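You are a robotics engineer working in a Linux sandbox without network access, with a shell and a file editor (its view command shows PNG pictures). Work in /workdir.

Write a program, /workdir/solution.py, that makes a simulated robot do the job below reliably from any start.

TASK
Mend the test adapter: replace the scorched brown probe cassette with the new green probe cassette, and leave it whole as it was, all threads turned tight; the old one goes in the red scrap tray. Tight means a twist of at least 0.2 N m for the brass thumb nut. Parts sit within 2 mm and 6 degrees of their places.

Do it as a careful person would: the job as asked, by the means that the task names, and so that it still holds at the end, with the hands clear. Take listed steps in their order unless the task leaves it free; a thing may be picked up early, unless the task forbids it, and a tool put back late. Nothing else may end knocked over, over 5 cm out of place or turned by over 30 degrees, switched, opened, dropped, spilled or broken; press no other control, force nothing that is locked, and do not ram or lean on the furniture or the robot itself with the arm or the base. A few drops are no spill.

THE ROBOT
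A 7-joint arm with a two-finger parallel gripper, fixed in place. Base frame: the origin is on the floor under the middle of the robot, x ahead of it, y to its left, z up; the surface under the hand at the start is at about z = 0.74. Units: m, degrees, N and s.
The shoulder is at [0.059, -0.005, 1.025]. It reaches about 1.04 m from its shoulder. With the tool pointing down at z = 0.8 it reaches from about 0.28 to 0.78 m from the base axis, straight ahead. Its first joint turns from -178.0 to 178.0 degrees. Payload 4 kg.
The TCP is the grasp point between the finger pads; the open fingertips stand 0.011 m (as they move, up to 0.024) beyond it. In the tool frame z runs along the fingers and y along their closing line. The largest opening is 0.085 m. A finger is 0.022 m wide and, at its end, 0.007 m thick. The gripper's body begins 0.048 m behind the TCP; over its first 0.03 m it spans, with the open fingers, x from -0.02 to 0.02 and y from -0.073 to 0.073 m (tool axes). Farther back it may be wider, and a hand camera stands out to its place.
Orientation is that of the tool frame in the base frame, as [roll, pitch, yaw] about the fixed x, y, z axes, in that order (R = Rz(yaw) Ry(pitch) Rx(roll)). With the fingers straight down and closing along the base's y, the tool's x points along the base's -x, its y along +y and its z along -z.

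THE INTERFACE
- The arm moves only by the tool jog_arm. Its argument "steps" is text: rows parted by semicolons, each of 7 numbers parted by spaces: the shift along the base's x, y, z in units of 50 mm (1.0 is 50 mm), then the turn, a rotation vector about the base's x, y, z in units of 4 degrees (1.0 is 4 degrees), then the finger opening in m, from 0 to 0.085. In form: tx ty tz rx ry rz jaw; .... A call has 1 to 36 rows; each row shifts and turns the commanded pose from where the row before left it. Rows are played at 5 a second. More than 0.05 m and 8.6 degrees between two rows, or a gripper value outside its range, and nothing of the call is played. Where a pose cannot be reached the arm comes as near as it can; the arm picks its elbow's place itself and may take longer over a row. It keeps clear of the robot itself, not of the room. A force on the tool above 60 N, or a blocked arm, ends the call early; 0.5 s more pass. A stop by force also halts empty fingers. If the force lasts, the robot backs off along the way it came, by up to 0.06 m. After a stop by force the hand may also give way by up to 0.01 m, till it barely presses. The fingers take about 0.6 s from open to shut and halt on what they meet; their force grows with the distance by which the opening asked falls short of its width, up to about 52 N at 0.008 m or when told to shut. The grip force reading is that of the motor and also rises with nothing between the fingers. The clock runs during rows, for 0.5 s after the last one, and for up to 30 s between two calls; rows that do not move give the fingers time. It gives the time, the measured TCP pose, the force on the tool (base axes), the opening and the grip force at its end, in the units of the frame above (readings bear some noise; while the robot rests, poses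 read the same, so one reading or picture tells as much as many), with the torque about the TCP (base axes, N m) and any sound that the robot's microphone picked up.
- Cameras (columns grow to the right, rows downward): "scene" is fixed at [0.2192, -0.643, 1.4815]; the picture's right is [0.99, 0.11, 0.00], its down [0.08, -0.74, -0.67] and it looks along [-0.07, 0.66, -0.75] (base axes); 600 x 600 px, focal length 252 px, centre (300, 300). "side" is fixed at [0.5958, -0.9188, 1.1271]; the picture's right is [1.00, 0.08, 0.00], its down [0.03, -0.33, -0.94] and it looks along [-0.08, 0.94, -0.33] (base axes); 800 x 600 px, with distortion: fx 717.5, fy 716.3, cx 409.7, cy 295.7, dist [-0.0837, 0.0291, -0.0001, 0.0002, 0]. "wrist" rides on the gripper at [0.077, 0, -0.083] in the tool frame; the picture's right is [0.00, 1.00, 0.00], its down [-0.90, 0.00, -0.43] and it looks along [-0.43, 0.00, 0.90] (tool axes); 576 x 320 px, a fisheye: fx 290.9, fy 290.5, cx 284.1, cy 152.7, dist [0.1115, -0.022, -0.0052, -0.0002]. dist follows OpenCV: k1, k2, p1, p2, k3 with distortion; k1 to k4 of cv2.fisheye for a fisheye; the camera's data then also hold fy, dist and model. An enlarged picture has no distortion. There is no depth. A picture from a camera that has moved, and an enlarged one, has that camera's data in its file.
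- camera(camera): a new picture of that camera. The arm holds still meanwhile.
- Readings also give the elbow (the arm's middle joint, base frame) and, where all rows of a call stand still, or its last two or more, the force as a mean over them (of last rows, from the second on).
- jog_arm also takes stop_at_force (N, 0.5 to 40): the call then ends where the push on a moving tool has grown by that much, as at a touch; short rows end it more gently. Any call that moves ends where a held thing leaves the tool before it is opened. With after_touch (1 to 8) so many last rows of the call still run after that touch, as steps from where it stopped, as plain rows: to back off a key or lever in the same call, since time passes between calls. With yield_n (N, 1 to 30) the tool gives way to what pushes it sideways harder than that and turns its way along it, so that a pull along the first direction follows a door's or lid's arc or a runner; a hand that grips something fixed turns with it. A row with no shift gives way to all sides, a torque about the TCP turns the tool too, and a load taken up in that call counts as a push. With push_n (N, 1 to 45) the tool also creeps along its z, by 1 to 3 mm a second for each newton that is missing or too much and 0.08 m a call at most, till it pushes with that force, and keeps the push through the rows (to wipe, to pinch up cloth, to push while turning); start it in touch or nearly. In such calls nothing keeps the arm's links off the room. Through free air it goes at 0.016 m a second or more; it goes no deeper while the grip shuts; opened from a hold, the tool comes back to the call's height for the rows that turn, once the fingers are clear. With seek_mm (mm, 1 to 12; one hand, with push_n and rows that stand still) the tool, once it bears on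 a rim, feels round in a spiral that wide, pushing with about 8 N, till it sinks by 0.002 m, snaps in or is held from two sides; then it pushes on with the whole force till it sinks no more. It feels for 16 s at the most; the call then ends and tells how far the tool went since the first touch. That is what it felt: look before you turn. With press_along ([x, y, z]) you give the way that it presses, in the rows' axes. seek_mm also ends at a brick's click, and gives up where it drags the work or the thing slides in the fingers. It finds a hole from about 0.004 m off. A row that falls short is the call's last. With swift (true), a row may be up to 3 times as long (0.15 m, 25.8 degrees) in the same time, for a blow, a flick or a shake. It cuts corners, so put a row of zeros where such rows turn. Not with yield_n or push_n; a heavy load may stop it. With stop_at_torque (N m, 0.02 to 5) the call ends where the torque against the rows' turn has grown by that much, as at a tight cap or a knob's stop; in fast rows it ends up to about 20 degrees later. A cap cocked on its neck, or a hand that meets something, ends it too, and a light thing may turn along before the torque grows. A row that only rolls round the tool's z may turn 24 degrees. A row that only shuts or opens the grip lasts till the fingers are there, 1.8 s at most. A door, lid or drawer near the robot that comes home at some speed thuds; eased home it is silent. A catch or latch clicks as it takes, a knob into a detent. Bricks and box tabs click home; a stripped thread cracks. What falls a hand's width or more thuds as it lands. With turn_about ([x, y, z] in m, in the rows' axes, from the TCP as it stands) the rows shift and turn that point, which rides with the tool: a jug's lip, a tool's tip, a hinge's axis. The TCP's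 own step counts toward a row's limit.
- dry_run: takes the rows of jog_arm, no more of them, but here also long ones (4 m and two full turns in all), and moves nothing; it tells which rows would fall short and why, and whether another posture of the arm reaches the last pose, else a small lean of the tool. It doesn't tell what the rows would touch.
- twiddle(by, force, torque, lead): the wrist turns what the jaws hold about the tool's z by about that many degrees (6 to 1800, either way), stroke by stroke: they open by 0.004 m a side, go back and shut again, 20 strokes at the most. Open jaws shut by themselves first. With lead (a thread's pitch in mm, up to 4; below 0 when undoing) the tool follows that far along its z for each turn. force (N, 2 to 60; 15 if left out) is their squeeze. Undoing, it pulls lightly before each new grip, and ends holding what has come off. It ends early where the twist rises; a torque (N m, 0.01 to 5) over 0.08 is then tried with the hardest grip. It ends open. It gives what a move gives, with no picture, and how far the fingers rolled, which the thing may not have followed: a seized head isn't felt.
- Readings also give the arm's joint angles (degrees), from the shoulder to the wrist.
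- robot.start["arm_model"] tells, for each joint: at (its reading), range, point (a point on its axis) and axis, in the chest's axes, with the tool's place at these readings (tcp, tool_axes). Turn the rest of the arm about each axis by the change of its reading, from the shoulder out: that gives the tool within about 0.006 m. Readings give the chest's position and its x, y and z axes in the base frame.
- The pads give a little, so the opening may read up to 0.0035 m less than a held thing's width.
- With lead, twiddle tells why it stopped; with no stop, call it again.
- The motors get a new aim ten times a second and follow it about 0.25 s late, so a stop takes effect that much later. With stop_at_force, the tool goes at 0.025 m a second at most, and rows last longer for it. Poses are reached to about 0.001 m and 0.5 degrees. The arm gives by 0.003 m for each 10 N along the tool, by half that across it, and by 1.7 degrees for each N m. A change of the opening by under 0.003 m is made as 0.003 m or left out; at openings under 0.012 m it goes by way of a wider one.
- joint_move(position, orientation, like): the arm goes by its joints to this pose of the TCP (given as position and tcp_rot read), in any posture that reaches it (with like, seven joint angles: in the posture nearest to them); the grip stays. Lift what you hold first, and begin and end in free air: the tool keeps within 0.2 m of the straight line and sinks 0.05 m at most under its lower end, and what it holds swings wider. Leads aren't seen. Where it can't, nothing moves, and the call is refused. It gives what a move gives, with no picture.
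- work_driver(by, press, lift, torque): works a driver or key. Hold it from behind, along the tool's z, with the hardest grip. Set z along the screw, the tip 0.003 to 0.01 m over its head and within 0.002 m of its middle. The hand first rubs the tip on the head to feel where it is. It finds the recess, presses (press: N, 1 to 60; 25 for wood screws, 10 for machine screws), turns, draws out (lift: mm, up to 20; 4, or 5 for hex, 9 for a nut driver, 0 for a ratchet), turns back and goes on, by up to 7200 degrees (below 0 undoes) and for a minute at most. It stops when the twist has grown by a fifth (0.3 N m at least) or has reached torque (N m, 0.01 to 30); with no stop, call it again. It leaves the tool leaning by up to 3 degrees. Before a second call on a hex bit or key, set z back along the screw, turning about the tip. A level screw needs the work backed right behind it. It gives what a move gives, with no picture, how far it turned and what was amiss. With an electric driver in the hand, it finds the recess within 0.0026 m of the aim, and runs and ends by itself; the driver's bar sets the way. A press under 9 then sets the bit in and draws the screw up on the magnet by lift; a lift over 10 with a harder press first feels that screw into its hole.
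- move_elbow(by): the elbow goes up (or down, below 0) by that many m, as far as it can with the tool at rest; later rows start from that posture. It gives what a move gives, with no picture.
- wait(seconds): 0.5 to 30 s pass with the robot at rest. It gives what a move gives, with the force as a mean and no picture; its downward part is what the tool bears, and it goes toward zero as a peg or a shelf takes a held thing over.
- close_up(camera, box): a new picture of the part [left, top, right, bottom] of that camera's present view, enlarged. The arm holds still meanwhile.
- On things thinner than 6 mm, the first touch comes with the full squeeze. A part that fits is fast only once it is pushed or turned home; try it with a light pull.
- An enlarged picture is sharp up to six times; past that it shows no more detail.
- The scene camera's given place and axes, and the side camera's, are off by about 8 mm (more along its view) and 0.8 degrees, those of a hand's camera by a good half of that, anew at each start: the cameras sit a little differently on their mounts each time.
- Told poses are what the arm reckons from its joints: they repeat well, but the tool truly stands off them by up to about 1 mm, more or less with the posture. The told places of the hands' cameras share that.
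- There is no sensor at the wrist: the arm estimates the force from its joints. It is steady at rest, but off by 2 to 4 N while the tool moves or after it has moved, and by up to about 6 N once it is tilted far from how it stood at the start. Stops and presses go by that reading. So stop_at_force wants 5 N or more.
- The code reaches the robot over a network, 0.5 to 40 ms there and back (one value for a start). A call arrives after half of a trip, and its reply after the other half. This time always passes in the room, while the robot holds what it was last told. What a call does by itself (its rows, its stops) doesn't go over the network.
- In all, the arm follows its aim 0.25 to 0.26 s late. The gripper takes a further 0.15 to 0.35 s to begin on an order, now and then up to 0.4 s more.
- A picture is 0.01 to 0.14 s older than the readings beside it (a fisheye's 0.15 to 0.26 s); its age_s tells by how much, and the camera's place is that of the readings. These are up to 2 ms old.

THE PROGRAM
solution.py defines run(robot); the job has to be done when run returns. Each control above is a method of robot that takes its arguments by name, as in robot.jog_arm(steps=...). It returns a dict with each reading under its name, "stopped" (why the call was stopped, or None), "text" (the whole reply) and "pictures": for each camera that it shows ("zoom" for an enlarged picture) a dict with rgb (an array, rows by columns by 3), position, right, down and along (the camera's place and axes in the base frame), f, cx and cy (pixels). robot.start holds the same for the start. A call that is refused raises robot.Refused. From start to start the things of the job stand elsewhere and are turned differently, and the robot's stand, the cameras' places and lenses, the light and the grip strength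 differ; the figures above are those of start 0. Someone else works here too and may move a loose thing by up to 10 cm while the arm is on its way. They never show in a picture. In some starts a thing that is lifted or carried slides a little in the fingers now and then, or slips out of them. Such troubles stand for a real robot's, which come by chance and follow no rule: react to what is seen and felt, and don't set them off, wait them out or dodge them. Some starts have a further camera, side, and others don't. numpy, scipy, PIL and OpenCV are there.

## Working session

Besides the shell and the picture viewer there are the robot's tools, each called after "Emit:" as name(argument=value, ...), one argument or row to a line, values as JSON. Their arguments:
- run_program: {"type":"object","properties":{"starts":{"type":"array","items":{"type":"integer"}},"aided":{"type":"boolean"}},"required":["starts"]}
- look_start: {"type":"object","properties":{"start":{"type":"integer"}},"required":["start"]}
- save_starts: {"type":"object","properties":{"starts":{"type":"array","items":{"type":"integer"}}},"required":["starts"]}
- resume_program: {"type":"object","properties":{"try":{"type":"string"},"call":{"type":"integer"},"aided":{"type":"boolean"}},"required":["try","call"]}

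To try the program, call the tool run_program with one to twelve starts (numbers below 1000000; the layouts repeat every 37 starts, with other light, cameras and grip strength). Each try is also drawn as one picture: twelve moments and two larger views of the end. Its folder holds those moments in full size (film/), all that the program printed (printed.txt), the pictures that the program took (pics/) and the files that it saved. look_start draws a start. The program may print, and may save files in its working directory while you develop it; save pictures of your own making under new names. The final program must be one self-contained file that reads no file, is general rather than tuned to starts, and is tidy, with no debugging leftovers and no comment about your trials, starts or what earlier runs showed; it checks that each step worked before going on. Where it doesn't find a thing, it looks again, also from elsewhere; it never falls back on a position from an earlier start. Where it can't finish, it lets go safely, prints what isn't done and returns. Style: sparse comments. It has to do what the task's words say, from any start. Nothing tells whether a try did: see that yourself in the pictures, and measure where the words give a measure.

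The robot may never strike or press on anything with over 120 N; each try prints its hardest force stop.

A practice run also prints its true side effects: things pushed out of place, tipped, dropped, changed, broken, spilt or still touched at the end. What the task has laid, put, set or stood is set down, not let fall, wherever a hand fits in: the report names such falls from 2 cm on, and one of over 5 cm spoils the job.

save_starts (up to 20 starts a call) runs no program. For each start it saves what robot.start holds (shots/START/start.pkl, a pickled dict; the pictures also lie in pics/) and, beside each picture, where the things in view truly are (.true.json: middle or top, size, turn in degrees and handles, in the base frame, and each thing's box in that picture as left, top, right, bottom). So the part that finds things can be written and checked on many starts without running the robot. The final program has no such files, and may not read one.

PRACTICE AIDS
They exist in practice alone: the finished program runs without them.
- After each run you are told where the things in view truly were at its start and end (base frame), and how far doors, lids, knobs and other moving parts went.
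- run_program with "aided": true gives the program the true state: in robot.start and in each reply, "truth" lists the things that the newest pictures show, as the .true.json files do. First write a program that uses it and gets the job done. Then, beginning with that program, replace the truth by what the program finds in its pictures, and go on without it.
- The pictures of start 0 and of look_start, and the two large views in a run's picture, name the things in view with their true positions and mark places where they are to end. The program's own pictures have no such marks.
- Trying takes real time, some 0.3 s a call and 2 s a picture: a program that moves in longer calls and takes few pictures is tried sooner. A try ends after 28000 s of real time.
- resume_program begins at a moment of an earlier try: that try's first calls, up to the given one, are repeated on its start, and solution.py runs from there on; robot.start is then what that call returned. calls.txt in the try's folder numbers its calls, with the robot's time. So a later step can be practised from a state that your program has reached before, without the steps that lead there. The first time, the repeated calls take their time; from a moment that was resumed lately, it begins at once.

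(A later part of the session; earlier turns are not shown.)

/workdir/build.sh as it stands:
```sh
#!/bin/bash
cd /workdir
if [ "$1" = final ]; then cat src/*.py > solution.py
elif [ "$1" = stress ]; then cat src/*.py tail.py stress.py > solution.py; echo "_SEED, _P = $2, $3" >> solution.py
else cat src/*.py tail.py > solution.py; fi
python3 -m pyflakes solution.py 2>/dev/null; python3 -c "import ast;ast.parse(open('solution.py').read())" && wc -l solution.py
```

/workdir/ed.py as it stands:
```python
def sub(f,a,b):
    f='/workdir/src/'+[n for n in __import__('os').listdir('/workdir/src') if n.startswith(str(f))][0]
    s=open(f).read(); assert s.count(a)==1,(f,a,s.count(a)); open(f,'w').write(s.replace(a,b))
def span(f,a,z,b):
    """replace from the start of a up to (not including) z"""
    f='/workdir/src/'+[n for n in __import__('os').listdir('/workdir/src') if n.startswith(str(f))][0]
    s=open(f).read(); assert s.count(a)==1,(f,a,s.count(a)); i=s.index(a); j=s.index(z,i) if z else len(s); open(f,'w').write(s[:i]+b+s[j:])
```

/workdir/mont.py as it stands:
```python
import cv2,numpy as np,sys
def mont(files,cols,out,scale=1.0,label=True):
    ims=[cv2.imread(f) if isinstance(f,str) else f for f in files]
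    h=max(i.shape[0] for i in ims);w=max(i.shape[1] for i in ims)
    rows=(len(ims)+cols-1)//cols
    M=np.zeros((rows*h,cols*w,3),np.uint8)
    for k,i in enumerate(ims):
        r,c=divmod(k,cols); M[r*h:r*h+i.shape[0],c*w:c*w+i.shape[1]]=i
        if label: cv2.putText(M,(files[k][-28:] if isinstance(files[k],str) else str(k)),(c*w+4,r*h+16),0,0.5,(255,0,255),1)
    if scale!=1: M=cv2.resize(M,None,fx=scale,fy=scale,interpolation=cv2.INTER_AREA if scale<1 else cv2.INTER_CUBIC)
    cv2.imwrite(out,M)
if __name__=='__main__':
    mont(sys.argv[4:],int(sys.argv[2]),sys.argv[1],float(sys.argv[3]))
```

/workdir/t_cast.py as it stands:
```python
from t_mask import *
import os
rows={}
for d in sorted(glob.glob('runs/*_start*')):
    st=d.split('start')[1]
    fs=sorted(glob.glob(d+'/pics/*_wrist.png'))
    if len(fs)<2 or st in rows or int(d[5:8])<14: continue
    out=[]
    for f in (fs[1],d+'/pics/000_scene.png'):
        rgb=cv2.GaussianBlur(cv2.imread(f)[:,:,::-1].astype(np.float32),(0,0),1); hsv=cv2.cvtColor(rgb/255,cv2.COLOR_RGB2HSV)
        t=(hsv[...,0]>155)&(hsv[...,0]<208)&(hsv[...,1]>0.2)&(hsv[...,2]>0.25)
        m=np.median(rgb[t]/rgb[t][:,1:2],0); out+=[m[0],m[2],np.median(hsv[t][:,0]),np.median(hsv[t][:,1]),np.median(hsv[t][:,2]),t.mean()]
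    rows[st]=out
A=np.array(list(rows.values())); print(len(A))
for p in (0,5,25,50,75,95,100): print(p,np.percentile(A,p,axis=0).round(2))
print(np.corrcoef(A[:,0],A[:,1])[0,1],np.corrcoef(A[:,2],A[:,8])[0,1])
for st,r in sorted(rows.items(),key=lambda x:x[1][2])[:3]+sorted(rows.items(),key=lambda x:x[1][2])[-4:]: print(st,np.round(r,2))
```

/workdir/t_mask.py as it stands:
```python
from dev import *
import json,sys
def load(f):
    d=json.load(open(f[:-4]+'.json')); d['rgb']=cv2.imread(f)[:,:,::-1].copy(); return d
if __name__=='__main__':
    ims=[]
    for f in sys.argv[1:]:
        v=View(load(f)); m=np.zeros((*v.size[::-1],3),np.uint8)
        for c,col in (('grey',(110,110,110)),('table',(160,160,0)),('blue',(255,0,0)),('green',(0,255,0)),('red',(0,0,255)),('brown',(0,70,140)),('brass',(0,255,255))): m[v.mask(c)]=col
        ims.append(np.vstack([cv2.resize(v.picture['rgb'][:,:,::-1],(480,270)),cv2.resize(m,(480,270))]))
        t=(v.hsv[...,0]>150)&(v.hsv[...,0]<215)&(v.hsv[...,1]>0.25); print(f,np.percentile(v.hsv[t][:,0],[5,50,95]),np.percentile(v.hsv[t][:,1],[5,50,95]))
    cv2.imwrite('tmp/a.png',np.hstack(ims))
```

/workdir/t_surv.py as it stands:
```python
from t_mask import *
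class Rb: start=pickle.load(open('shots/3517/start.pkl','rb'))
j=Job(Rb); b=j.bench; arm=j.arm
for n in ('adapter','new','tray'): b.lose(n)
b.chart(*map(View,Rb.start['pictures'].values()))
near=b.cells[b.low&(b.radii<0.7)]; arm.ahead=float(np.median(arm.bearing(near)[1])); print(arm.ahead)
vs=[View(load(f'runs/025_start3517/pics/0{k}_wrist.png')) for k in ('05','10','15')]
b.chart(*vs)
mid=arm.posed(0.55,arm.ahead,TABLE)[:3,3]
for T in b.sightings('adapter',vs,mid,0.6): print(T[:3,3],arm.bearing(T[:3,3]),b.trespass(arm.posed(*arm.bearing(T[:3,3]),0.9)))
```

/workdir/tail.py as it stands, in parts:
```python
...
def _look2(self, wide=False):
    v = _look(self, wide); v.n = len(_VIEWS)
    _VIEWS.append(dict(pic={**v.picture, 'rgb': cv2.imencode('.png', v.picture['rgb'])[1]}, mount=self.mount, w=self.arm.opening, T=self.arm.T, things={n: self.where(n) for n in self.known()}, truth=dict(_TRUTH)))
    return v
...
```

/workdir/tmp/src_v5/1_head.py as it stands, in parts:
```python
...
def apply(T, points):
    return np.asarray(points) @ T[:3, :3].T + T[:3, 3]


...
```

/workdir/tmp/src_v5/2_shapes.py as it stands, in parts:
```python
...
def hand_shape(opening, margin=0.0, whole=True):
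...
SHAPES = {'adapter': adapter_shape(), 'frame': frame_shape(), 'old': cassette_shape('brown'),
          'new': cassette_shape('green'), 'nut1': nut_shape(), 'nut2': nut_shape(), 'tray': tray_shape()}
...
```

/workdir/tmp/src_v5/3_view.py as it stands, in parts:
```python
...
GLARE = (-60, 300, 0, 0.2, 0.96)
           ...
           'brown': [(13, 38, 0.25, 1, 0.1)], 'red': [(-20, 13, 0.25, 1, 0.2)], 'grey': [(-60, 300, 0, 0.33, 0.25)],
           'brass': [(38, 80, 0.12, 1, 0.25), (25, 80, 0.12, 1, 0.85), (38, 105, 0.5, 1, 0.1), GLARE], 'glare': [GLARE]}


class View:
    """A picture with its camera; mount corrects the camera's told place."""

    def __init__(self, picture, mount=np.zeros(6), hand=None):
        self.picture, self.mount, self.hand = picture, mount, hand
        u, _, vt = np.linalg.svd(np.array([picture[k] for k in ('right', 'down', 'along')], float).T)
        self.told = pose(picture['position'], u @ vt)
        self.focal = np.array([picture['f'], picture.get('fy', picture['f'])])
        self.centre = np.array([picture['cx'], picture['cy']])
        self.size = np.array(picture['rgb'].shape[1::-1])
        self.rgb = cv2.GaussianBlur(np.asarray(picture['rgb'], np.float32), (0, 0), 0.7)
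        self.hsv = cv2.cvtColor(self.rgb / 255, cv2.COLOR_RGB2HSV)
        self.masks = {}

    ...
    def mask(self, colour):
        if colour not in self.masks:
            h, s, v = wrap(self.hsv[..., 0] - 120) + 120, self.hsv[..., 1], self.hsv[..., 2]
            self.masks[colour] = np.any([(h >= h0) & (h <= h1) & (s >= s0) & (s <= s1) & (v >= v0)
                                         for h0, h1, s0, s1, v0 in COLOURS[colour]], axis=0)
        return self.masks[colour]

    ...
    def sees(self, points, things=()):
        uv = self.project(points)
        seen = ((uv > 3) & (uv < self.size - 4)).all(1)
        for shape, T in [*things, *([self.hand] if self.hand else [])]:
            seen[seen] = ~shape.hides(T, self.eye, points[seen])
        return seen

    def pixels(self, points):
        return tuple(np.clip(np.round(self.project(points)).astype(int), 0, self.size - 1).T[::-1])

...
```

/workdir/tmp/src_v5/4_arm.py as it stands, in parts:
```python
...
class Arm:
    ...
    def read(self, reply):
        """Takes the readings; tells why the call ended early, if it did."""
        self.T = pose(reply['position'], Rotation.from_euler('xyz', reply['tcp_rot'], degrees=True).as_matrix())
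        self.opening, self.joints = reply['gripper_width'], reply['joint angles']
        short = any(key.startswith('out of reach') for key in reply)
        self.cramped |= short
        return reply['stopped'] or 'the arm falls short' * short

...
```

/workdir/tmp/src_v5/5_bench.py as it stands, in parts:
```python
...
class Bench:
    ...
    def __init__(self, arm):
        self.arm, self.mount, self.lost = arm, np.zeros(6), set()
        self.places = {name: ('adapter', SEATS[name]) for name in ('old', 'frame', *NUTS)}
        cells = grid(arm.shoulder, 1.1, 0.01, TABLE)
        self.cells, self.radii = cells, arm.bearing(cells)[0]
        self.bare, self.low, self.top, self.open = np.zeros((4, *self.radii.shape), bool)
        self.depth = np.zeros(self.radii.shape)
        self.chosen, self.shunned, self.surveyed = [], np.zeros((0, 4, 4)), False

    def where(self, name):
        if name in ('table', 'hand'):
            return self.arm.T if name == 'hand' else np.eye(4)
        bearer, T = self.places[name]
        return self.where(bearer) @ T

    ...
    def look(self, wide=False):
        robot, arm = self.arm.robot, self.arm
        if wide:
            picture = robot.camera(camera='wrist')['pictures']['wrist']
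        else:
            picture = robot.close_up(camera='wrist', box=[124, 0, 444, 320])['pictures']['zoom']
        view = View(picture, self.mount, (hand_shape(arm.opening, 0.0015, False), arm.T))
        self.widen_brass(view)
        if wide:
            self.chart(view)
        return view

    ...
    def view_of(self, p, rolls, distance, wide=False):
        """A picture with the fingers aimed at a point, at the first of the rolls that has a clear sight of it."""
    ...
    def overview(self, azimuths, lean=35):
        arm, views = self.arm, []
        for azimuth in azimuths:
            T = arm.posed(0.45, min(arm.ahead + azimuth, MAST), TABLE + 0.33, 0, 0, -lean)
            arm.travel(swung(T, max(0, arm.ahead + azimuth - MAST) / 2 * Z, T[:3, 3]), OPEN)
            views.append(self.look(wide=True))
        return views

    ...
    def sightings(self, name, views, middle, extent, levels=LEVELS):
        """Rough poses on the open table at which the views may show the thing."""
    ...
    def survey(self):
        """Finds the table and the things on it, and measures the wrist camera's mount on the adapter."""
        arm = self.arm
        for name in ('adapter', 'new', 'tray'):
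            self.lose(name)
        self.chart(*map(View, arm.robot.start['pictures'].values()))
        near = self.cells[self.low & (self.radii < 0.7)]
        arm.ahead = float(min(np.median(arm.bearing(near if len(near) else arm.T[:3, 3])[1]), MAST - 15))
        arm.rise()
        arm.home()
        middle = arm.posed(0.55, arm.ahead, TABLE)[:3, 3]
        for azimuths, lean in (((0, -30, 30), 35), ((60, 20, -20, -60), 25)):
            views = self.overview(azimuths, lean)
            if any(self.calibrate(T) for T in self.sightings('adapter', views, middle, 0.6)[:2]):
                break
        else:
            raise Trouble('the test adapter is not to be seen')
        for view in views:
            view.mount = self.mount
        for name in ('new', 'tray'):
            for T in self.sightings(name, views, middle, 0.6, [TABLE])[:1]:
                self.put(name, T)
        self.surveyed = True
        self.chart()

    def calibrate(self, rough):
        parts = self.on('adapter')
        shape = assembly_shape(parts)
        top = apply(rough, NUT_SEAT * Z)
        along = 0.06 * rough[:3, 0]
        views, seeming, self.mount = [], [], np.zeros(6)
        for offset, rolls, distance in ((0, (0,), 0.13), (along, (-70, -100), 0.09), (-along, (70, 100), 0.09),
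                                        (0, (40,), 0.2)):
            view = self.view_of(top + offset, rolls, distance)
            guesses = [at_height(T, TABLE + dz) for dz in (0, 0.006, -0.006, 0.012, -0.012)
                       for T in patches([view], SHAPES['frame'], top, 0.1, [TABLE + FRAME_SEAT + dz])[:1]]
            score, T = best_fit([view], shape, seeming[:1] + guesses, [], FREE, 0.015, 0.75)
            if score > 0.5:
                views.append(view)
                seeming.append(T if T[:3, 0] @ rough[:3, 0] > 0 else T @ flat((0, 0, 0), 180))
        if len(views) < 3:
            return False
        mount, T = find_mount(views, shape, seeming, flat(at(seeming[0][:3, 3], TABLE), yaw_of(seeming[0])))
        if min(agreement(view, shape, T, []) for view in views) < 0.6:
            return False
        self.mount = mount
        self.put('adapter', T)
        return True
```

```bash
cd /workdir && cat dev.py && python3 t_mask.py runs/025_start3517/pics/005_wrist.png runs/025_start3517/pics/010_wrist.png runs/025_start3517/pics/000_scene.png && python3 t_cast.py
```

```text
import glob,pickle,cv2,numpy as np
src=''.join(open(f).read() for f in sorted(glob.glob('/workdir/src/*.py')))
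exec(compile(src,'core','exec'))
from mont import mont
np.set_printoptions(precision=4,suppress=True,linewidth=200)
def draw(view,things,extra=(),scale=1):
    im=view.picture['rgb'][:,:,::-1].copy()
    if scale!=1: im=cv2.resize(im,None,fx=scale,fy=scale,interpolation=cv2.INTER_CUBIC)
    for i,(sh,T) in enumerate(things):
        e=Edges(view,sh,T,[t for j,t in enumerate(things) if j!=i]+list(extra),2)
        if not e.count: continue
        o,w=e.match(2)
        for p,oo,ww in zip(e.uv,o,w):
            cv2.circle(im,tuple(np.round(((p+0.5)*scale-0.5)*16).astype(int)),16,(0,160,0) if abs(oo)<1.3 and ww>0.2 else (0,0,255),-1,cv2.LINE_AA,4)
    return im
NAMES={'grey test adapter':'adapter','green probe cassette':'new','blue clamping frame':'frame','scorched brown probe cassette':'old','red scrap tray':'tray'}
def tposes(truth):
    out={}
    for n,v in truth.items():
        v=[t for t in v if 'centre' in t]
        for k,t in enumerate(v):
            name=NAMES.get(n,'nut%d'%(k+1) if 'nut' in n else None)
            if name: out[name]=flat(at(t['centre'],t['foot_top_z'][0]),t['yaw'])
    if 'adapter' in out: out['adapter']=out['adapter']@pose((0,0.001,0))
    return out
runs/025_start3517/pics/005_wrist.png [197.4114 198.6732 213.5123] [0.4462 0.534  0.6495]
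runs/025_start3517/pics/010_wrist.png [197.5678 198.6701 213.9194] [0.4359 0.5382 0.6798]
runs/025_start3517/pics/000_scene.png [190.6442 191.8122 212.2535] [0.3358 0.5022 0.6401]
68
0 [  0.51   0.97 175.69   0.32   0.46   0.58   0.49   0.98 177.24   0.24   0.37   0.13]
5 [  0.55   1.   180.25   0.37   0.52   0.59   0.53   1.   179.99   0.38   0.42   0.17]
25 [  0.59   1.03 185.08   0.4    0.57   0.67   0.55   1.04 185.2    0.42   0.51   0.22]
50 [  0.61   1.06 187.69   0.42   0.62   0.73   0.58   1.06 188.1    0.46   0.55   0.27]
75 [  0.62   1.07 189.4    0.45   0.66   0.76   0.6    1.08 189.39   0.49   0.58   0.31]
95 [  0.65   1.13 193.31   0.51   0.78   0.8    0.63   1.11 192.18   0.52   0.64   0.39]
100 [  0.68   1.2  198.55   0.55   0.89   0.8    0.83   1.16 200.98   0.55   0.67   0.83]
-0.7039790385027865 0.42497828469983223
4810 [  0.62   0.97 175.69   0.38   0.54   0.65   0.59   0.98 177.24   0.41   0.5    0.25]
7129 [  0.62   0.99 178.22   0.38   0.6    0.76   0.61   1.01 181.57   0.39   0.55   0.46]
7 [  0.68   1.   179.97   0.32   0.53   0.76   0.6    1.07 188.56   0.44   0.54   0.26]
9 [  0.51   1.14 193.35   0.55   0.55   0.8    0.53   1.09 189.47   0.52   0.5    0.26]
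21 [  0.57   1.13 193.72   0.5    0.59   0.73   0.54   1.14 194.17   0.52   0.55   0.3 ]
2354 [  0.59   1.13 194.52   0.48   0.78   0.69   0.52   1.16 194.59   0.55   0.57   0.17]
3517 [  0.56   1.2  198.55   0.53   0.85   0.61   0.55   1.11 191.67   0.5    0.56   0.27]
```

View /workdir/tmp/a.png

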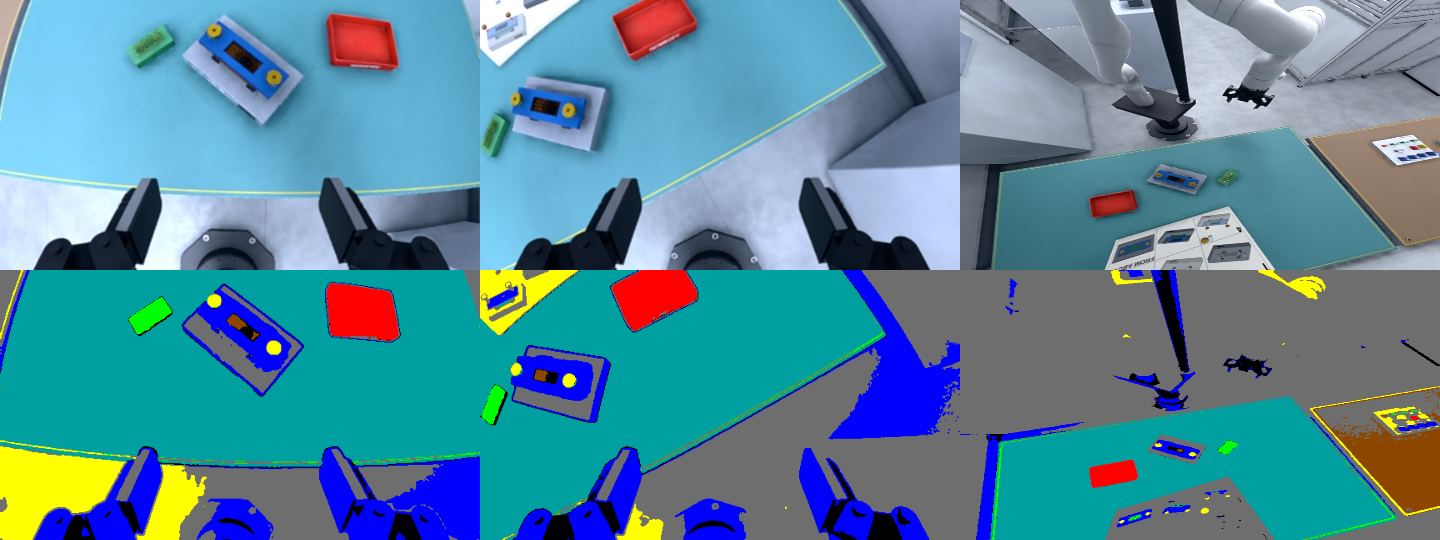

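```bash
cd /workdir && cat ld.py; cat > t_cast2.py <<'EOF'
from dev import *
import os
rows={}
for d in sorted(glob.glob('runs/*_start*'),reverse=True):
    st=d.split('start')[1]
    if st in rows or int(d[5:8])<14: continue
    f=glob.glob(d+'/**/shots.pkl',recursive=True)
    if not f: continue
    try: V,S=pickle.load(open(f[0],'rb'))
    except Exception: continue
    k=[i for i,v in enumerate(V) if 'adapter' in v['things'] and 'tray' in v['things'] and 'new' in v['things']]
    if not k or V[0]['things']: continue
    th=V[k[0]]['things']; mount=V[k[0]]['mount']
    acc={n:[] for n in ('table','adapter','frame','new','tray')}
    for v in V[:3]:
        pic={**v['pic'],'rgb':cv2.imdecode(v['pic']['rgb'],1)}
        w=View(pic,mount); things=[(SHAPES[n],T) for n,T in th.items()]
        r=w.rgb.reshape(-1,3); q=np.log((r+1)/(r[:,1:2]+1)/(0.61,1,1.06)); acc['table'].append(r[(np.abs(q)<0.25).all(1)&(r[:,1]>60)])
        for n in ('adapter','frame','new','tray'):
            p=apply(th[n],SHAPES[n].spots); p=p[w.sees(p,things)]
            acc[n].append(w.rgb[w.pixels(p)])
    out=[]
    for n,a in acc.items():
        a=np.vstack(a)+1; out+=list(np.median(np.log(a/a[:,1:2]),0)[[0,2]])+[np.median(a.max(1))]
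    rows[st]=out
A=np.array(list(rows.values())); print(len(A)); pickle.dump(rows,open('tmp/cast.pkl','wb'))
for i,n in enumerate(('table','adapter','frame','new','tray')):
    a=A[:,3*i:3*i+2]; print(n,'median',np.exp(np.nanmedian(a,0)).round(2),'sd',np.nanstd(a,0).round(3),'sd after',np.nanstd(a-A[:,:2],0).round(3),'v',np.nanpercentile(A[:,3*i+2],[0,50,100]))
ok=~np.isnan(A).any(1); A=A[ok]
M=np.c_[A[:,:2]-np.median(A[:,:2],0),np.ones(len(A))]
c=np.linalg.lstsq(M,A[:,3:5],rcond=None)[0]; print(c, (A[:,3:5]-M@c).std(0))
EOF
python3 t_cast2.py
```

```text
from dev import *
def mkshape(d):
    s=Shape(); s.__dict__.update(d); return s
class Run:
    def __init__(s,run):
        s.V,s.F=pickle.load(open(f'/workdir/runs/{run}/shots.pkl','rb'))
    def view(s,i,mount=None):
        d=s.V[i]; pic=dict(d['pic']); pic['rgb']=cv2.imdecode(pic['rgb'],1)
        return View(pic,d['mount'] if mount is None else mount,(hand_shape(d['w'],0.0015,False),d['T']))
    def fits(s,i):
        return [dict(views=f[1],shape=mkshape(f[2]),guesses=f[3],others=[(mkshape(o),P) for o,P in f[4]],slack=f[5],a=f[6],k=f[7],r=f[8]) for f in s.F if i in f[1]]
    def pic(s,i,scale=1,overlay=True):
        v=s.view(i); fs=[f for f in s.fits(i) if f['r'][1] is not None]
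        im=v.picture['rgb'][:,:,::-1].copy()
        if scale!=1: im=cv2.resize(im,None,fx=scale,fy=scale,interpolation=cv2.INTER_CUBIC)
        for f in fs if overlay else ():
            e=Edges(v,f['shape'],f['r'][1],f['others'],2)
            if not e.count: continue
            o,w=e.match(2)
            for p,oo,ww in zip(e.uv,o,w):
                cv2.circle(im,tuple(np.round(((p+0.5)*scale-0.5)*16).astype(int)),16,(0,255,0) if abs(oo)<1.3 and ww>0.2 else (0,0,255),-1,cv2.LINE_AA,4)
        cv2.putText(im,f"v{i} "+' '.join('%.2f'%f['r'][0] for f in fs),(4,22),0,0.7,(255,0,255),2)
        return im
if __name__=='__main__':
    import sys
    R=Run(sys.argv[1]); ids=[int(x) for x in sys.argv[4:]]
    mont([R.pic(abs(i),overlay=i>=0) for i in ids],int(sys.argv[2]),'tmp/a.png',float(sys.argv[3]),label=False)
49
table median [0.61 1.06] sd [0.046 0.027] sd after [0. 0.] v [129.3894 153.7992 223.1078]
adapter median [0.93 1.08] sd [0.038 0.028] sd after [0.016 0.002] v [106.2452 142.1394 207.4279]
frame median [0.23 1.83] sd [0.215 0.031] sd after [0.204 0.022] v [107.1029 144.5683 213.2209]
new median [0.53 0.73] sd [0.087 0.038] sd after [0.059 0.026] v [104.2418 141.2273 205.9763]
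tray median [3.72 0.76] sd [0.066 0.096] sd after [0.072 0.073] v [134.7017 174.8817 235.8167]
[[ 0.6921  0.0084]
 [-0.2238  1.0487]
 [-0.075   0.0796]] [0.012 0.002]
```

```bash
cd /workdir && python3 - <<'EOF'
from ed import *
sub(3,'''GLARE], 'glare': [GLARE]}


class View:
    """A picture with its camera; mount corrects the camera's told place."""

    def __init__(self, picture, mount=np.zeros(6), hand=None):
''','''GLARE], 'glare': [GLARE]}
TEAL = np.array([0.61, 1, 1.06])


def tint_of(rgb):
    """A picture's colour cast, going by the table's teal."""
    ratios = (rgb + 1) / (rgb[..., 1:2] + 1) / TEAL
    table = (np.abs(np.log(ratios)) < 0.25).all(2) & (rgb[..., 1] > 60)
    return np.median(ratios[table], axis=0) if table.mean() > 0.03 else np.ones(3)


class View:
    """A picture with its camera; mount corrects the camera's told place, and tint its colours."""

    def __init__(self, picture, mount=np.zeros(6), hand=None, tint=None):
''')
sub(3,'''        self.hsv = cv2.cvtColor(self.rgb / 255, cv2.COLOR_RGB2HSV)
''','''        self.tint = tint_of(self.rgb) if tint is None else tint
        balanced = np.where(self.rgb > 250, self.rgb, self.rgb / self.tint)
        self.hsv = cv2.cvtColor(np.float32(balanced / 255), cv2.COLOR_RGB2HSV)
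''')
sub(5,"self.arm, self.mount, self.lost = arm, np.zeros(6), set()","self.arm, self.mount, self.tint, self.lost = arm, np.zeros(6), None, set()")
sub(5,"(hand_shape(arm.opening, 0.0015, False), arm.T))","(hand_shape(arm.opening, 0.0015, False), arm.T), self.tint)")
sub(5,'''            views = self.overview(azimuths, lean)
            if any(self.calibrate(T) for T in self.sightings('adapter', views, middle, 0.6)[:2]):
''','''            self.tint = None
            views = self.overview(azimuths, lean)
            self.tint = np.median([view.tint for view in views], axis=0)
            if any(self.calibrate(T) for T in self.sightings('adapter', views, middle, 0.6)[:3]):
''')
sub(5,'''            view = self.view_of(top + offset, rolls, distance)
            guesses''','''            try:
                view = self.view_of(top + offset, rolls, distance)
            except NoWay:
                continue
            guesses''')
s=open('tail.py').read()
s=s.replace("mount=self.mount, w=","tint=v.tint, mount=self.mount, w=")
open('tail.py','w').write(s)
s=open('ld.py').read()
s=s.replace("d['T']))\n    def fits","d['T']),d['tint'] if 'tint' in d else s.tint())\n    def tint(s):\n        if not hasattr(s,'_t'): s._t=tint_of(cv2.GaussianBlur(np.float32(cv2.imdecode(s.V[0]['pic']['rgb'],1)),(0,0),0.7)) if not s.V[0]['things'] else np.ones(3)\n        return s._t\n    def fits")
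open('ld.py','w').write(s)
EOF
python3 t_surv.py; python3 t_mask.py runs/025_start3517/pics/005_wrist.png runs/025_start3517/pics/010_wrist.png runs/025_start3517/pics/000_scene.png runs/025_start4810/pics/005_wrist.png; cat reg.py
```

```text
45.93919094573558
[0.5174 0.4642 0.74  ] (np.float64(0.6517669601400172), np.float64(45.41955015018443)) 0.0
[ 0.8504 -0.1208  0.74  ] (np.float64(0.7996540258152203), np.float64(-8.686409227254362)) 0.13341664064126335
[0.3434 0.2752 0.74  ] (np.float64(0.3951127988692743), np.float64(44.153965198102036)) 0.0
runs/025_start3517/pics/005_wrist.png [187.4869 188.1983 211.1421] [0.3762 0.4419 0.607 ]
runs/025_start3517/pics/010_wrist.png [187.4811 188.1999 212.4318] [0.3573 0.4345 0.6784]
runs/025_start3517/pics/000_scene.png [187.0752 188.1236 211.2833] [0.3596 0.4321 0.6028]
"""offline regression of recognise: python3 reg.py collect runs... | python3 reg.py test [filter] [-v]"""
import sys,re,os,time
from ld import *
from multiprocessing import Pool
DB='tmp/recs.pkl'
def collect(runs):
    db=pickle.load(open(DB,'rb')) if os.path.exists(DB) else {}
    for d in runs:
        run=os.path.basename(d)
        if not os.path.exists(d+'/shots.pkl'): continue
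        R=Run(run); txt=open(d+'/log.txt').read(); seen=set()
        for m in re.finditer(r'> recognise (\w+) <(\S+) (\S+) (\S+) y(\S+) [^\n]*\n(?:(?!recognise)[\s\S])*?fit \[v(\d+) v(\d+)\]',txt):
            name=m[1]; p=np.array([float(m[k]) for k in (2,3,4)]); a,c=int(m[6]),int(m[7])
            tr=R.V[c]['truth'].get('nut' if name in NUTS else name,[])
            tr=[t for t in tr if np.linalg.norm(np.array(t[0])[:2]-p[:2])<0.06]
            t=min(tr,key=lambda t:np.linalg.norm(np.array(t[0])[:2]-p[:2])) if tr else None
            key=(name[:3],str(t),a if os.environ.get("ALL") else 0)
            if key in seen: continue
            seen.add(key)
            db[f'{run}:{a}']=dict(run=run,name=name,rough=flat(p,float(m[5])),V=[R.V[a],R.V[c]],ids=(a,c),truth=t)
    pickle.dump(db,open(DB,'wb')); print(len(db))
def setup(s):
    st=int(s['run'].split('start')[1])%37
    class Rb: start=pickle.load(open(f'shots/{st}/start.pkl','rb'))
    j=Job(Rb); b=j.bench; th=s['V'][0]['things']; b.places={}
    for n in ['adapter','tray']+[n for n in th if n not in('adapter','tray')]:
        if n in th: b.put(n,th[n],b.bearer_of(n,th[n]))
    b.top[:]=True; b.open[:]=True; b.places[s['name']]=('table',np.eye(4)); b.lose(s['name'])
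    R=Run.__new__(Run); R.V=s['V']; vs=[R.view(0),R.view(1)]; [b.widen_brass(v) for v in vs]; it=iter(vs*5)
    b.view_of=lambda *a,**k: next(it); j.arm.polar=lambda T,_p=j.arm.polar: _p(T)
    return j,b,vs
def one(item):
    key,s=item; j,b,vs=setup(s); t0=time.time(); name=s['name']
    g=Bench.recognise.__globals__; bf=g['best_fit']; sc=[]
    def bf2(*a,**k): r=bf(*a,**k); sc.append(r[0]); return r
    g['best_fit']=bf2
    ok=b.recognise(name,s['rough']); g['best_fit']=bf
    t=s['truth']; sc=max(sc,default=-9)
    if t is None: return (not ok),f"{key} {name} nothing there: {ok} {sc:.2f}"
    if not ok: return False,f"{key} {name} MISSED {sc:.2f} truth {t}"
    P=b.where(name); h=SHAPES[name].hull[:,2]; c=apply(P,(h.max()+h.min())/2*Z); e=(c-t[0])*1e3
    tilt=tilt_of(P); dt=tilt-t[2]
    if name=='frame': dt=min(dt,180-tilt-t[2],key=abs)
    good=np.abs(e[:2]).max()<4.5 and abs(e[2])<3 and abs(dt)<8
    return good,f"{key} {name} {sc:.2f} err {e.round(1).tolist()} tilt {tilt:.0f}/{t[2]} z {t[0][2]} {b.places[name][0]} {time.time()-t0:.1f}s"
if __name__=='__main__':
    if sys.argv[1]=='collect': collect(sys.argv[2:])
    else:
        db=pickle.load(open(DB,'rb')); f=sys.argv[2] if len(sys.argv)>2 else ''
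        items=[(k,s) for k,s in db.items() if re.search(f,k+' '+s['name'])]
        with Pool(2) as p: out=p.map(one,items,1)
        for g,l in out:
            if not g or '-v' in sys.argv: print('ok ' if g else 'BAD',l.replace('_start','_'))
        print(sum(g for g,_ in out),'of',len(out))Traceback (most recent call last):
  File "/workdir/t_mask.py", line 8, in <module>
    v=View(load(f)); m=np.zeros((*v.size[::-1],3),np.uint8)
           ~~~~^^^
  File "/workdir/t_mask.py", line 4, in load
    d=json.load(open(f[:-4]+'.json')); d['rgb']=cv2.imread(f)[:,:,::-1].copy(); return d
                ~~~~^^^^^^^^^^^^^^^^
FileNotFoundError: [Errno 2] No such file or directory: 'runs/025_start4810/pics/005_wrist.json'
```

View /workdir/tmp/a.png

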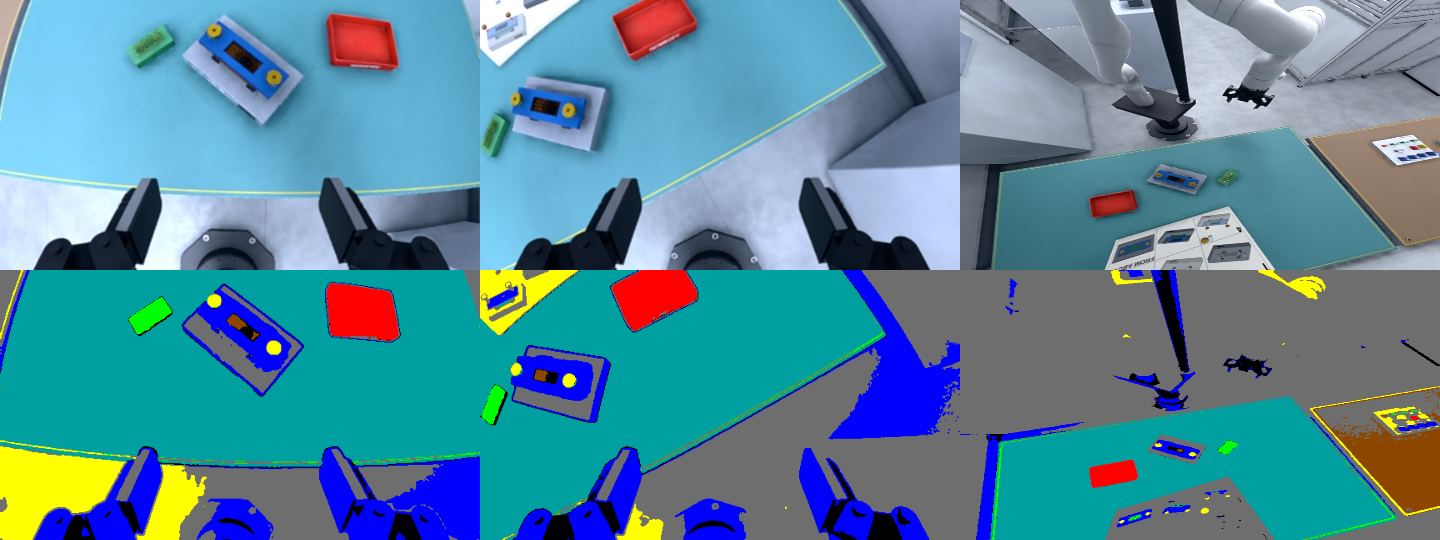

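```bash
cd /workdir && python3 t_mask.py runs/025_start3517/pics/005_wrist.png runs/025_start3517/pics/010_wrist.png runs/025_start3517/pics/000_scene.png $(ls runs/025_start4810/pics/*_wrist.png | sed -n 2p)
```

```text
runs/025_start3517/pics/005_wrist.png [187.4869 188.1983 211.1421] [0.3762 0.4419 0.607 ]
runs/025_start3517/pics/010_wrist.png [187.4811 188.1999 212.4318] [0.3573 0.4345 0.6784]
runs/025_start3517/pics/000_scene.png [187.0752 188.1236 211.2833] [0.3596 0.4321 0.6028]
runs/025_start4810/pics/007_wrist.png [183.46   187.9631 189.5651] [0.385  0.4301 0.5891]
```

View /workdir/tmp/a.png

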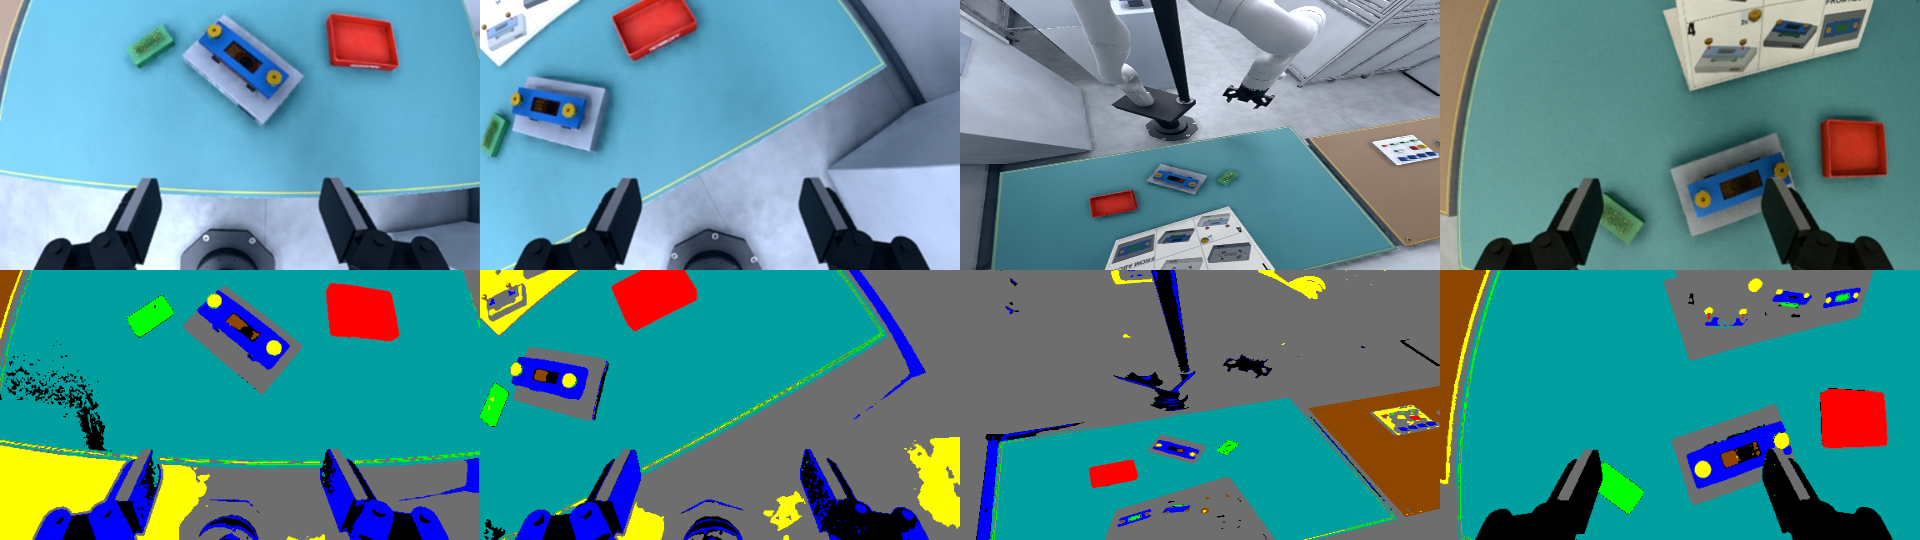

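```bash
cd /workdir && python3 - <<'EOF'
from ed import *
sub(3,'''        balanced = np.where(self.rgb > 250, self.rgb, self.rgb / self.tint)
        self.hsv = cv2.cvtColor(np.float32(balanced / 255), cv2.COLOR_RGB2HSV)
''','''        balanced, clipped = np.float32(self.rgb / self.tint / 255), self.rgb > 250
        self.hsv = cv2.cvtColor(np.where(clipped, balanced.max(2, keepdims=True), balanced), cv2.COLOR_RGB2HSV)
''')
EOF
python3 t_surv.py; python3 t_mask.py runs/025_start3517/pics/005_wrist.png runs/025_start3517/pics/010_wrist.png runs/025_start3517/pics/000_scene.png; ./build.sh; nproc; (OMP_NUM_THREADS=1 nohup python3 reg.py test . > tmp/reg_wb.txt 2>&1 &)
```

```text
45.93919094573558
[0.5174 0.4642 0.74  ] (np.float64(0.6517669601400172), np.float64(45.41955015018443)) 0.0
[ 0.8504 -0.1208  0.74  ] (np.float64(0.7996540258152203), np.float64(-8.686409227254362)) 0.13341664064126335
[0.3434 0.2752 0.74  ] (np.float64(0.3951127988692743), np.float64(44.153965198102036)) 0.0
runs/025_start3517/pics/005_wrist.png [186.8413 188.1179 211.1421] [0.3661 0.4355 0.6071]
runs/025_start3517/pics/010_wrist.png [187.4811 188.1975 212.4335] [0.3566 0.4343 0.6782]
runs/025_start3517/pics/000_scene.png [187.0752 188.1236 211.2833] [0.3596 0.4321 0.6028]
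1779 solution.py
2
```

View /workdir/tmp/a.png

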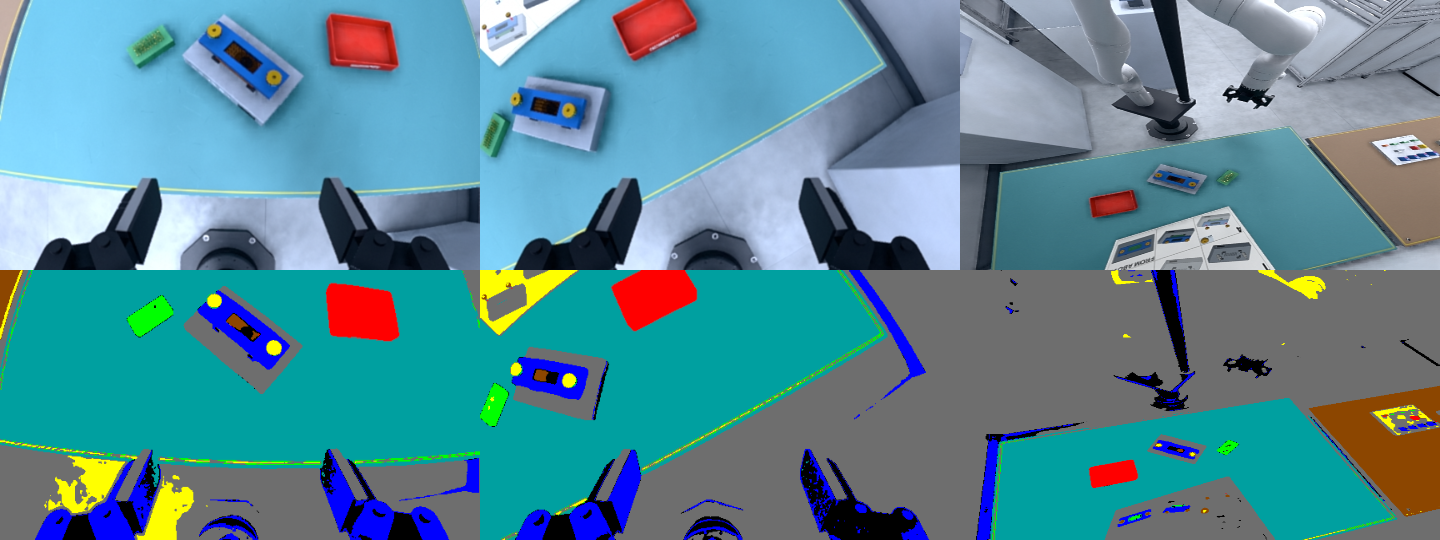

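Emit:
save_starts(
  starts=[20000,20001,20002,20003,20004,20005,20006,20007,20008,20009,20010,20011,20012,20013,20014,20015,20016,20017,20018,20019],
)

```text
shots/20000: start.pkl, pics/000_scene.true.json, pics/000_wrist.true.json, pics/000_side.true.json
shots/20001: start.pkl, pics/000_scene.true.json, pics/000_wrist.true.json, pics/000_side.true.json
shots/20002: start.pkl, pics/000_scene.true.json, pics/000_wrist.true.json, pics/000_side.true.json
shots/20003: start.pkl, pics/000_scene.true.json, pics/000_wrist.true.json, pics/000_side.true.json
shots/20004: start.pkl, pics/000_scene.true.json, pics/000_wrist.true.json, pics/000_side.true.json
shots/20005: start.pkl, pics/000_scene.true.json, pics/000_wrist.true.json, pics/000_side.true.json
shots/20006: start.pkl, pics/000_scene.true.json, pics/000_wrist.true.json, pics/000_side.true.json
shots/20007: start.pkl, pics/000_scene.true.json, pics/000_wrist.true.json, pics/000_side.true.json
shots/20008: start.pkl, pics/000_scene.true.json, pics/000_wrist.true.json, pics/000_side.true.json
shots/20009: start.pkl, pics/000_scene.true.json, pics/000_wrist.true.json, pics/000_side.true.json
shots/20010: start.pkl, pics/000_scene.true.json, pics/000_wrist.true.json, pics/000_side.true.json
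shots/20011: start.pkl, pics/000_scene.true.json, pics/000_wrist.true.json, pics/000_side.true.json
shots/20012: start.pkl, pics/000_scene.true.json, pics/000_wrist.true.json, pics/000_side.true.json
shots/20013: start.pkl, pics/000_scene.true.json, pics/000_wrist.true.json, pics/000_side.true.json
shots/20014: start.pkl, pics/000_scene.true.json, pics/000_wrist.true.json, pics/000_side.true.json
shots/20015: start.pkl, pics/000_scene.true.json, pics/000_wrist.true.json, pics/000_side.true.json
shots/20016: start.pkl, pics/000_scene.true.json, pics/000_wrist.true.json, pics/000_side.true.json
shots/20017: start.pkl, pics/000_scene.true.json, pics/000_wrist.true.json, pics/000_side.true.json
shots/20018: start.pkl, pics/000_scene.true.json, pics/000_wrist.true.json, pics/000_side.true.json
shots/20019: start.pkl, pics/000_scene.true.json, pics/000_wrist.true.json, pics/000_side.true.json
```

Emit:
save_starts(
  starts=[20020,20021,20022,20023,20024,20025,20026,20027,20028,20029,20030,20031,20032,20033,20034,20035,20036,20037,20038,20039],
)

```text
shots/20020: start.pkl, pics/000_scene.true.json, pics/000_wrist.true.json, pics/000_side.true.json
shots/20021: start.pkl, pics/000_scene.true.json, pics/000_wrist.true.json, pics/000_side.true.json
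shots/20022: start.pkl, pics/000_scene.true.json, pics/000_wrist.true.json, pics/000_side.true.json
shots/20023: start.pkl, pics/000_scene.true.json, pics/000_wrist.true.json, pics/000_side.true.json
shots/20024: start.pkl, pics/000_scene.true.json, pics/000_wrist.true.json, pics/000_side.true.json
shots/20025: start.pkl, pics/000_scene.true.json, pics/000_wrist.true.json, pics/000_side.true.json
shots/20026: start.pkl, pics/000_scene.true.json, pics/000_wrist.true.json, pics/000_side.true.json
shots/20027: start.pkl, pics/000_scene.true.json, pics/000_wrist.true.json, pics/000_side.true.json
shots/20028: start.pkl, pics/000_scene.true.json, pics/000_wrist.true.json, pics/000_side.true.json
shots/20029: start.pkl, pics/000_scene.true.json, pics/000_wrist.true.json, pics/000_side.true.json
shots/20030: start.pkl, pics/000_scene.true.json, pics/000_wrist.true.json, pics/000_side.true.json
shots/20031: start.pkl, pics/000_scene.true.json, pics/000_wrist.true.json, pics/000_side.true.json
shots/20032: start.pkl, pics/000_scene.true.json, pics/000_wrist.true.json, pics/000_side.true.json
shots/20033: start.pkl, pics/000_scene.true.json, pics/000_wrist.true.json, pics/000_side.true.json
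shots/20034: start.pkl, pics/000_scene.true.json, pics/000_wrist.true.json, pics/000_side.true.json
shots/20035: start.pkl, pics/000_scene.true.json, pics/000_wrist.true.json, pics/000_side.true.json
shots/20036: start.pkl, pics/000_scene.true.json, pics/000_wrist.true.json, pics/000_side.true.json
shots/20037: start.pkl, pics/000_scene.true.json, pics/000_wrist.true.json, pics/000_side.true.json
shots/20038: start.pkl, pics/000_scene.true.json, pics/000_wrist.true.json, pics/000_side.true.json
shots/20039: start.pkl, pics/000_scene.true.json, pics/000_wrist.true.json, pics/000_side.true.json
```

```bash
cd /workdir && cat > t_cast3.py <<'EOF'
from dev import *
import os
rows=[]
for st in range(20000,20040):
    s=pickle.load(open(f'shots/{st}/start.pkl','rb')); out=[]
    for cam in ('wrist','scene'):
        v=View(s['pictures'][cam]); t=v.mask('table')
        raw=np.float32(v.picture['rgb']); noise=np.median(np.abs(raw-cv2.GaussianBlur(raw,(0,0),1.5))[t]) if t.any() else 0
        out+=[v.tint[0],v.tint[2],np.median(v.hsv[t][:,2]) if t.any() else 0,noise,t.mean()]
    rows.append([st,st%37]+out)
A=np.array(rows)
np.set_printoptions(precision=2)
for c,n in ((2,'R'),(3,'B'),(4,'v'),(5,'noise'),(6,'share')):
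    o=np.argsort(A[:,c]); print(n); print(A[np.r_[o[:2],o[-2:]]])
EOF
python3 t_cast3.py
```

```text
R
[[20007.      27.       0.89     1.       0.54     0.68     0.43     0.86     1.01     0.46     0.5      0.28]
 [20033.      16.       0.92     1.02     0.61     0.86     0.47     0.92     1.       0.58     0.97     0.32]
 [20034.      17.       1.05     0.97     0.6      0.87     0.37     1.       0.99     0.62     1.57     0.26]
 [20023.       6.       1.06     0.93     0.65     0.68     0.53     0.98     0.94     0.58     0.67     0.32]]
B
[[20035.      18.       1.04     0.93     0.69     0.91     0.66     0.97     0.92     0.54     0.71     0.18]
 [20023.       6.       1.06     0.93     0.65     0.68     0.53     0.98     0.94     0.58     0.67     0.32]
 [20037.      20.       0.92     1.05     0.55     1.1      0.41     1.       0.99     0.51     0.86     0.18]
 [20022.       5.       0.92     1.06     0.55     0.77     0.54     0.86     1.05     0.49     1.48     0.09]]
v
[[20018.       1.       0.95     1.01     0.5      0.49     0.59     1.01     0.94     0.46     0.73     0.12]
 [20024.       7.       0.95     0.96     0.51     1.21     0.61     0.89     0.95     0.4      0.63     0.3 ]
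 [20015.      35.       1.       1.01     0.69     0.52     0.57     0.97     1.02     0.64     0.97     0.28]
 [20017.       0.       1.       0.98     0.73     0.96     0.66     0.99     0.96     0.53     0.54     0.18]]
noise
[[20018.       1.       0.95     1.01     0.5      0.49     0.59     1.01     0.94     0.46     0.73     0.12]
 [20008.      28.       1.04     0.98     0.55     0.49     0.51     0.97     1.01     0.61     0.62     0.28]
 [20038.      21.       0.96     1.02     0.6      1.37     0.42     0.97     0.99     0.56     0.76     0.04]
 [20036.      19.       0.96     1.       0.61     1.38     0.34     0.89     1.       0.48     0.81     0.27]]
share
[[20036.      19.       0.96     1.       0.61     1.38     0.34     0.89     1.       0.48     0.81     0.27]
 [20034.      17.       1.05     0.97     0.6      0.87     0.37     1.       0.99     0.62     1.57     0.26]
 [20020.       3.       1.       0.96     0.59     0.77     0.68     0.92     0.97     0.49     0.62     0.18]
 [20021.       4.       1.       0.99     0.57     1.12     0.76     0.94     0.99     0.58     0.69     0.2 ]]
```

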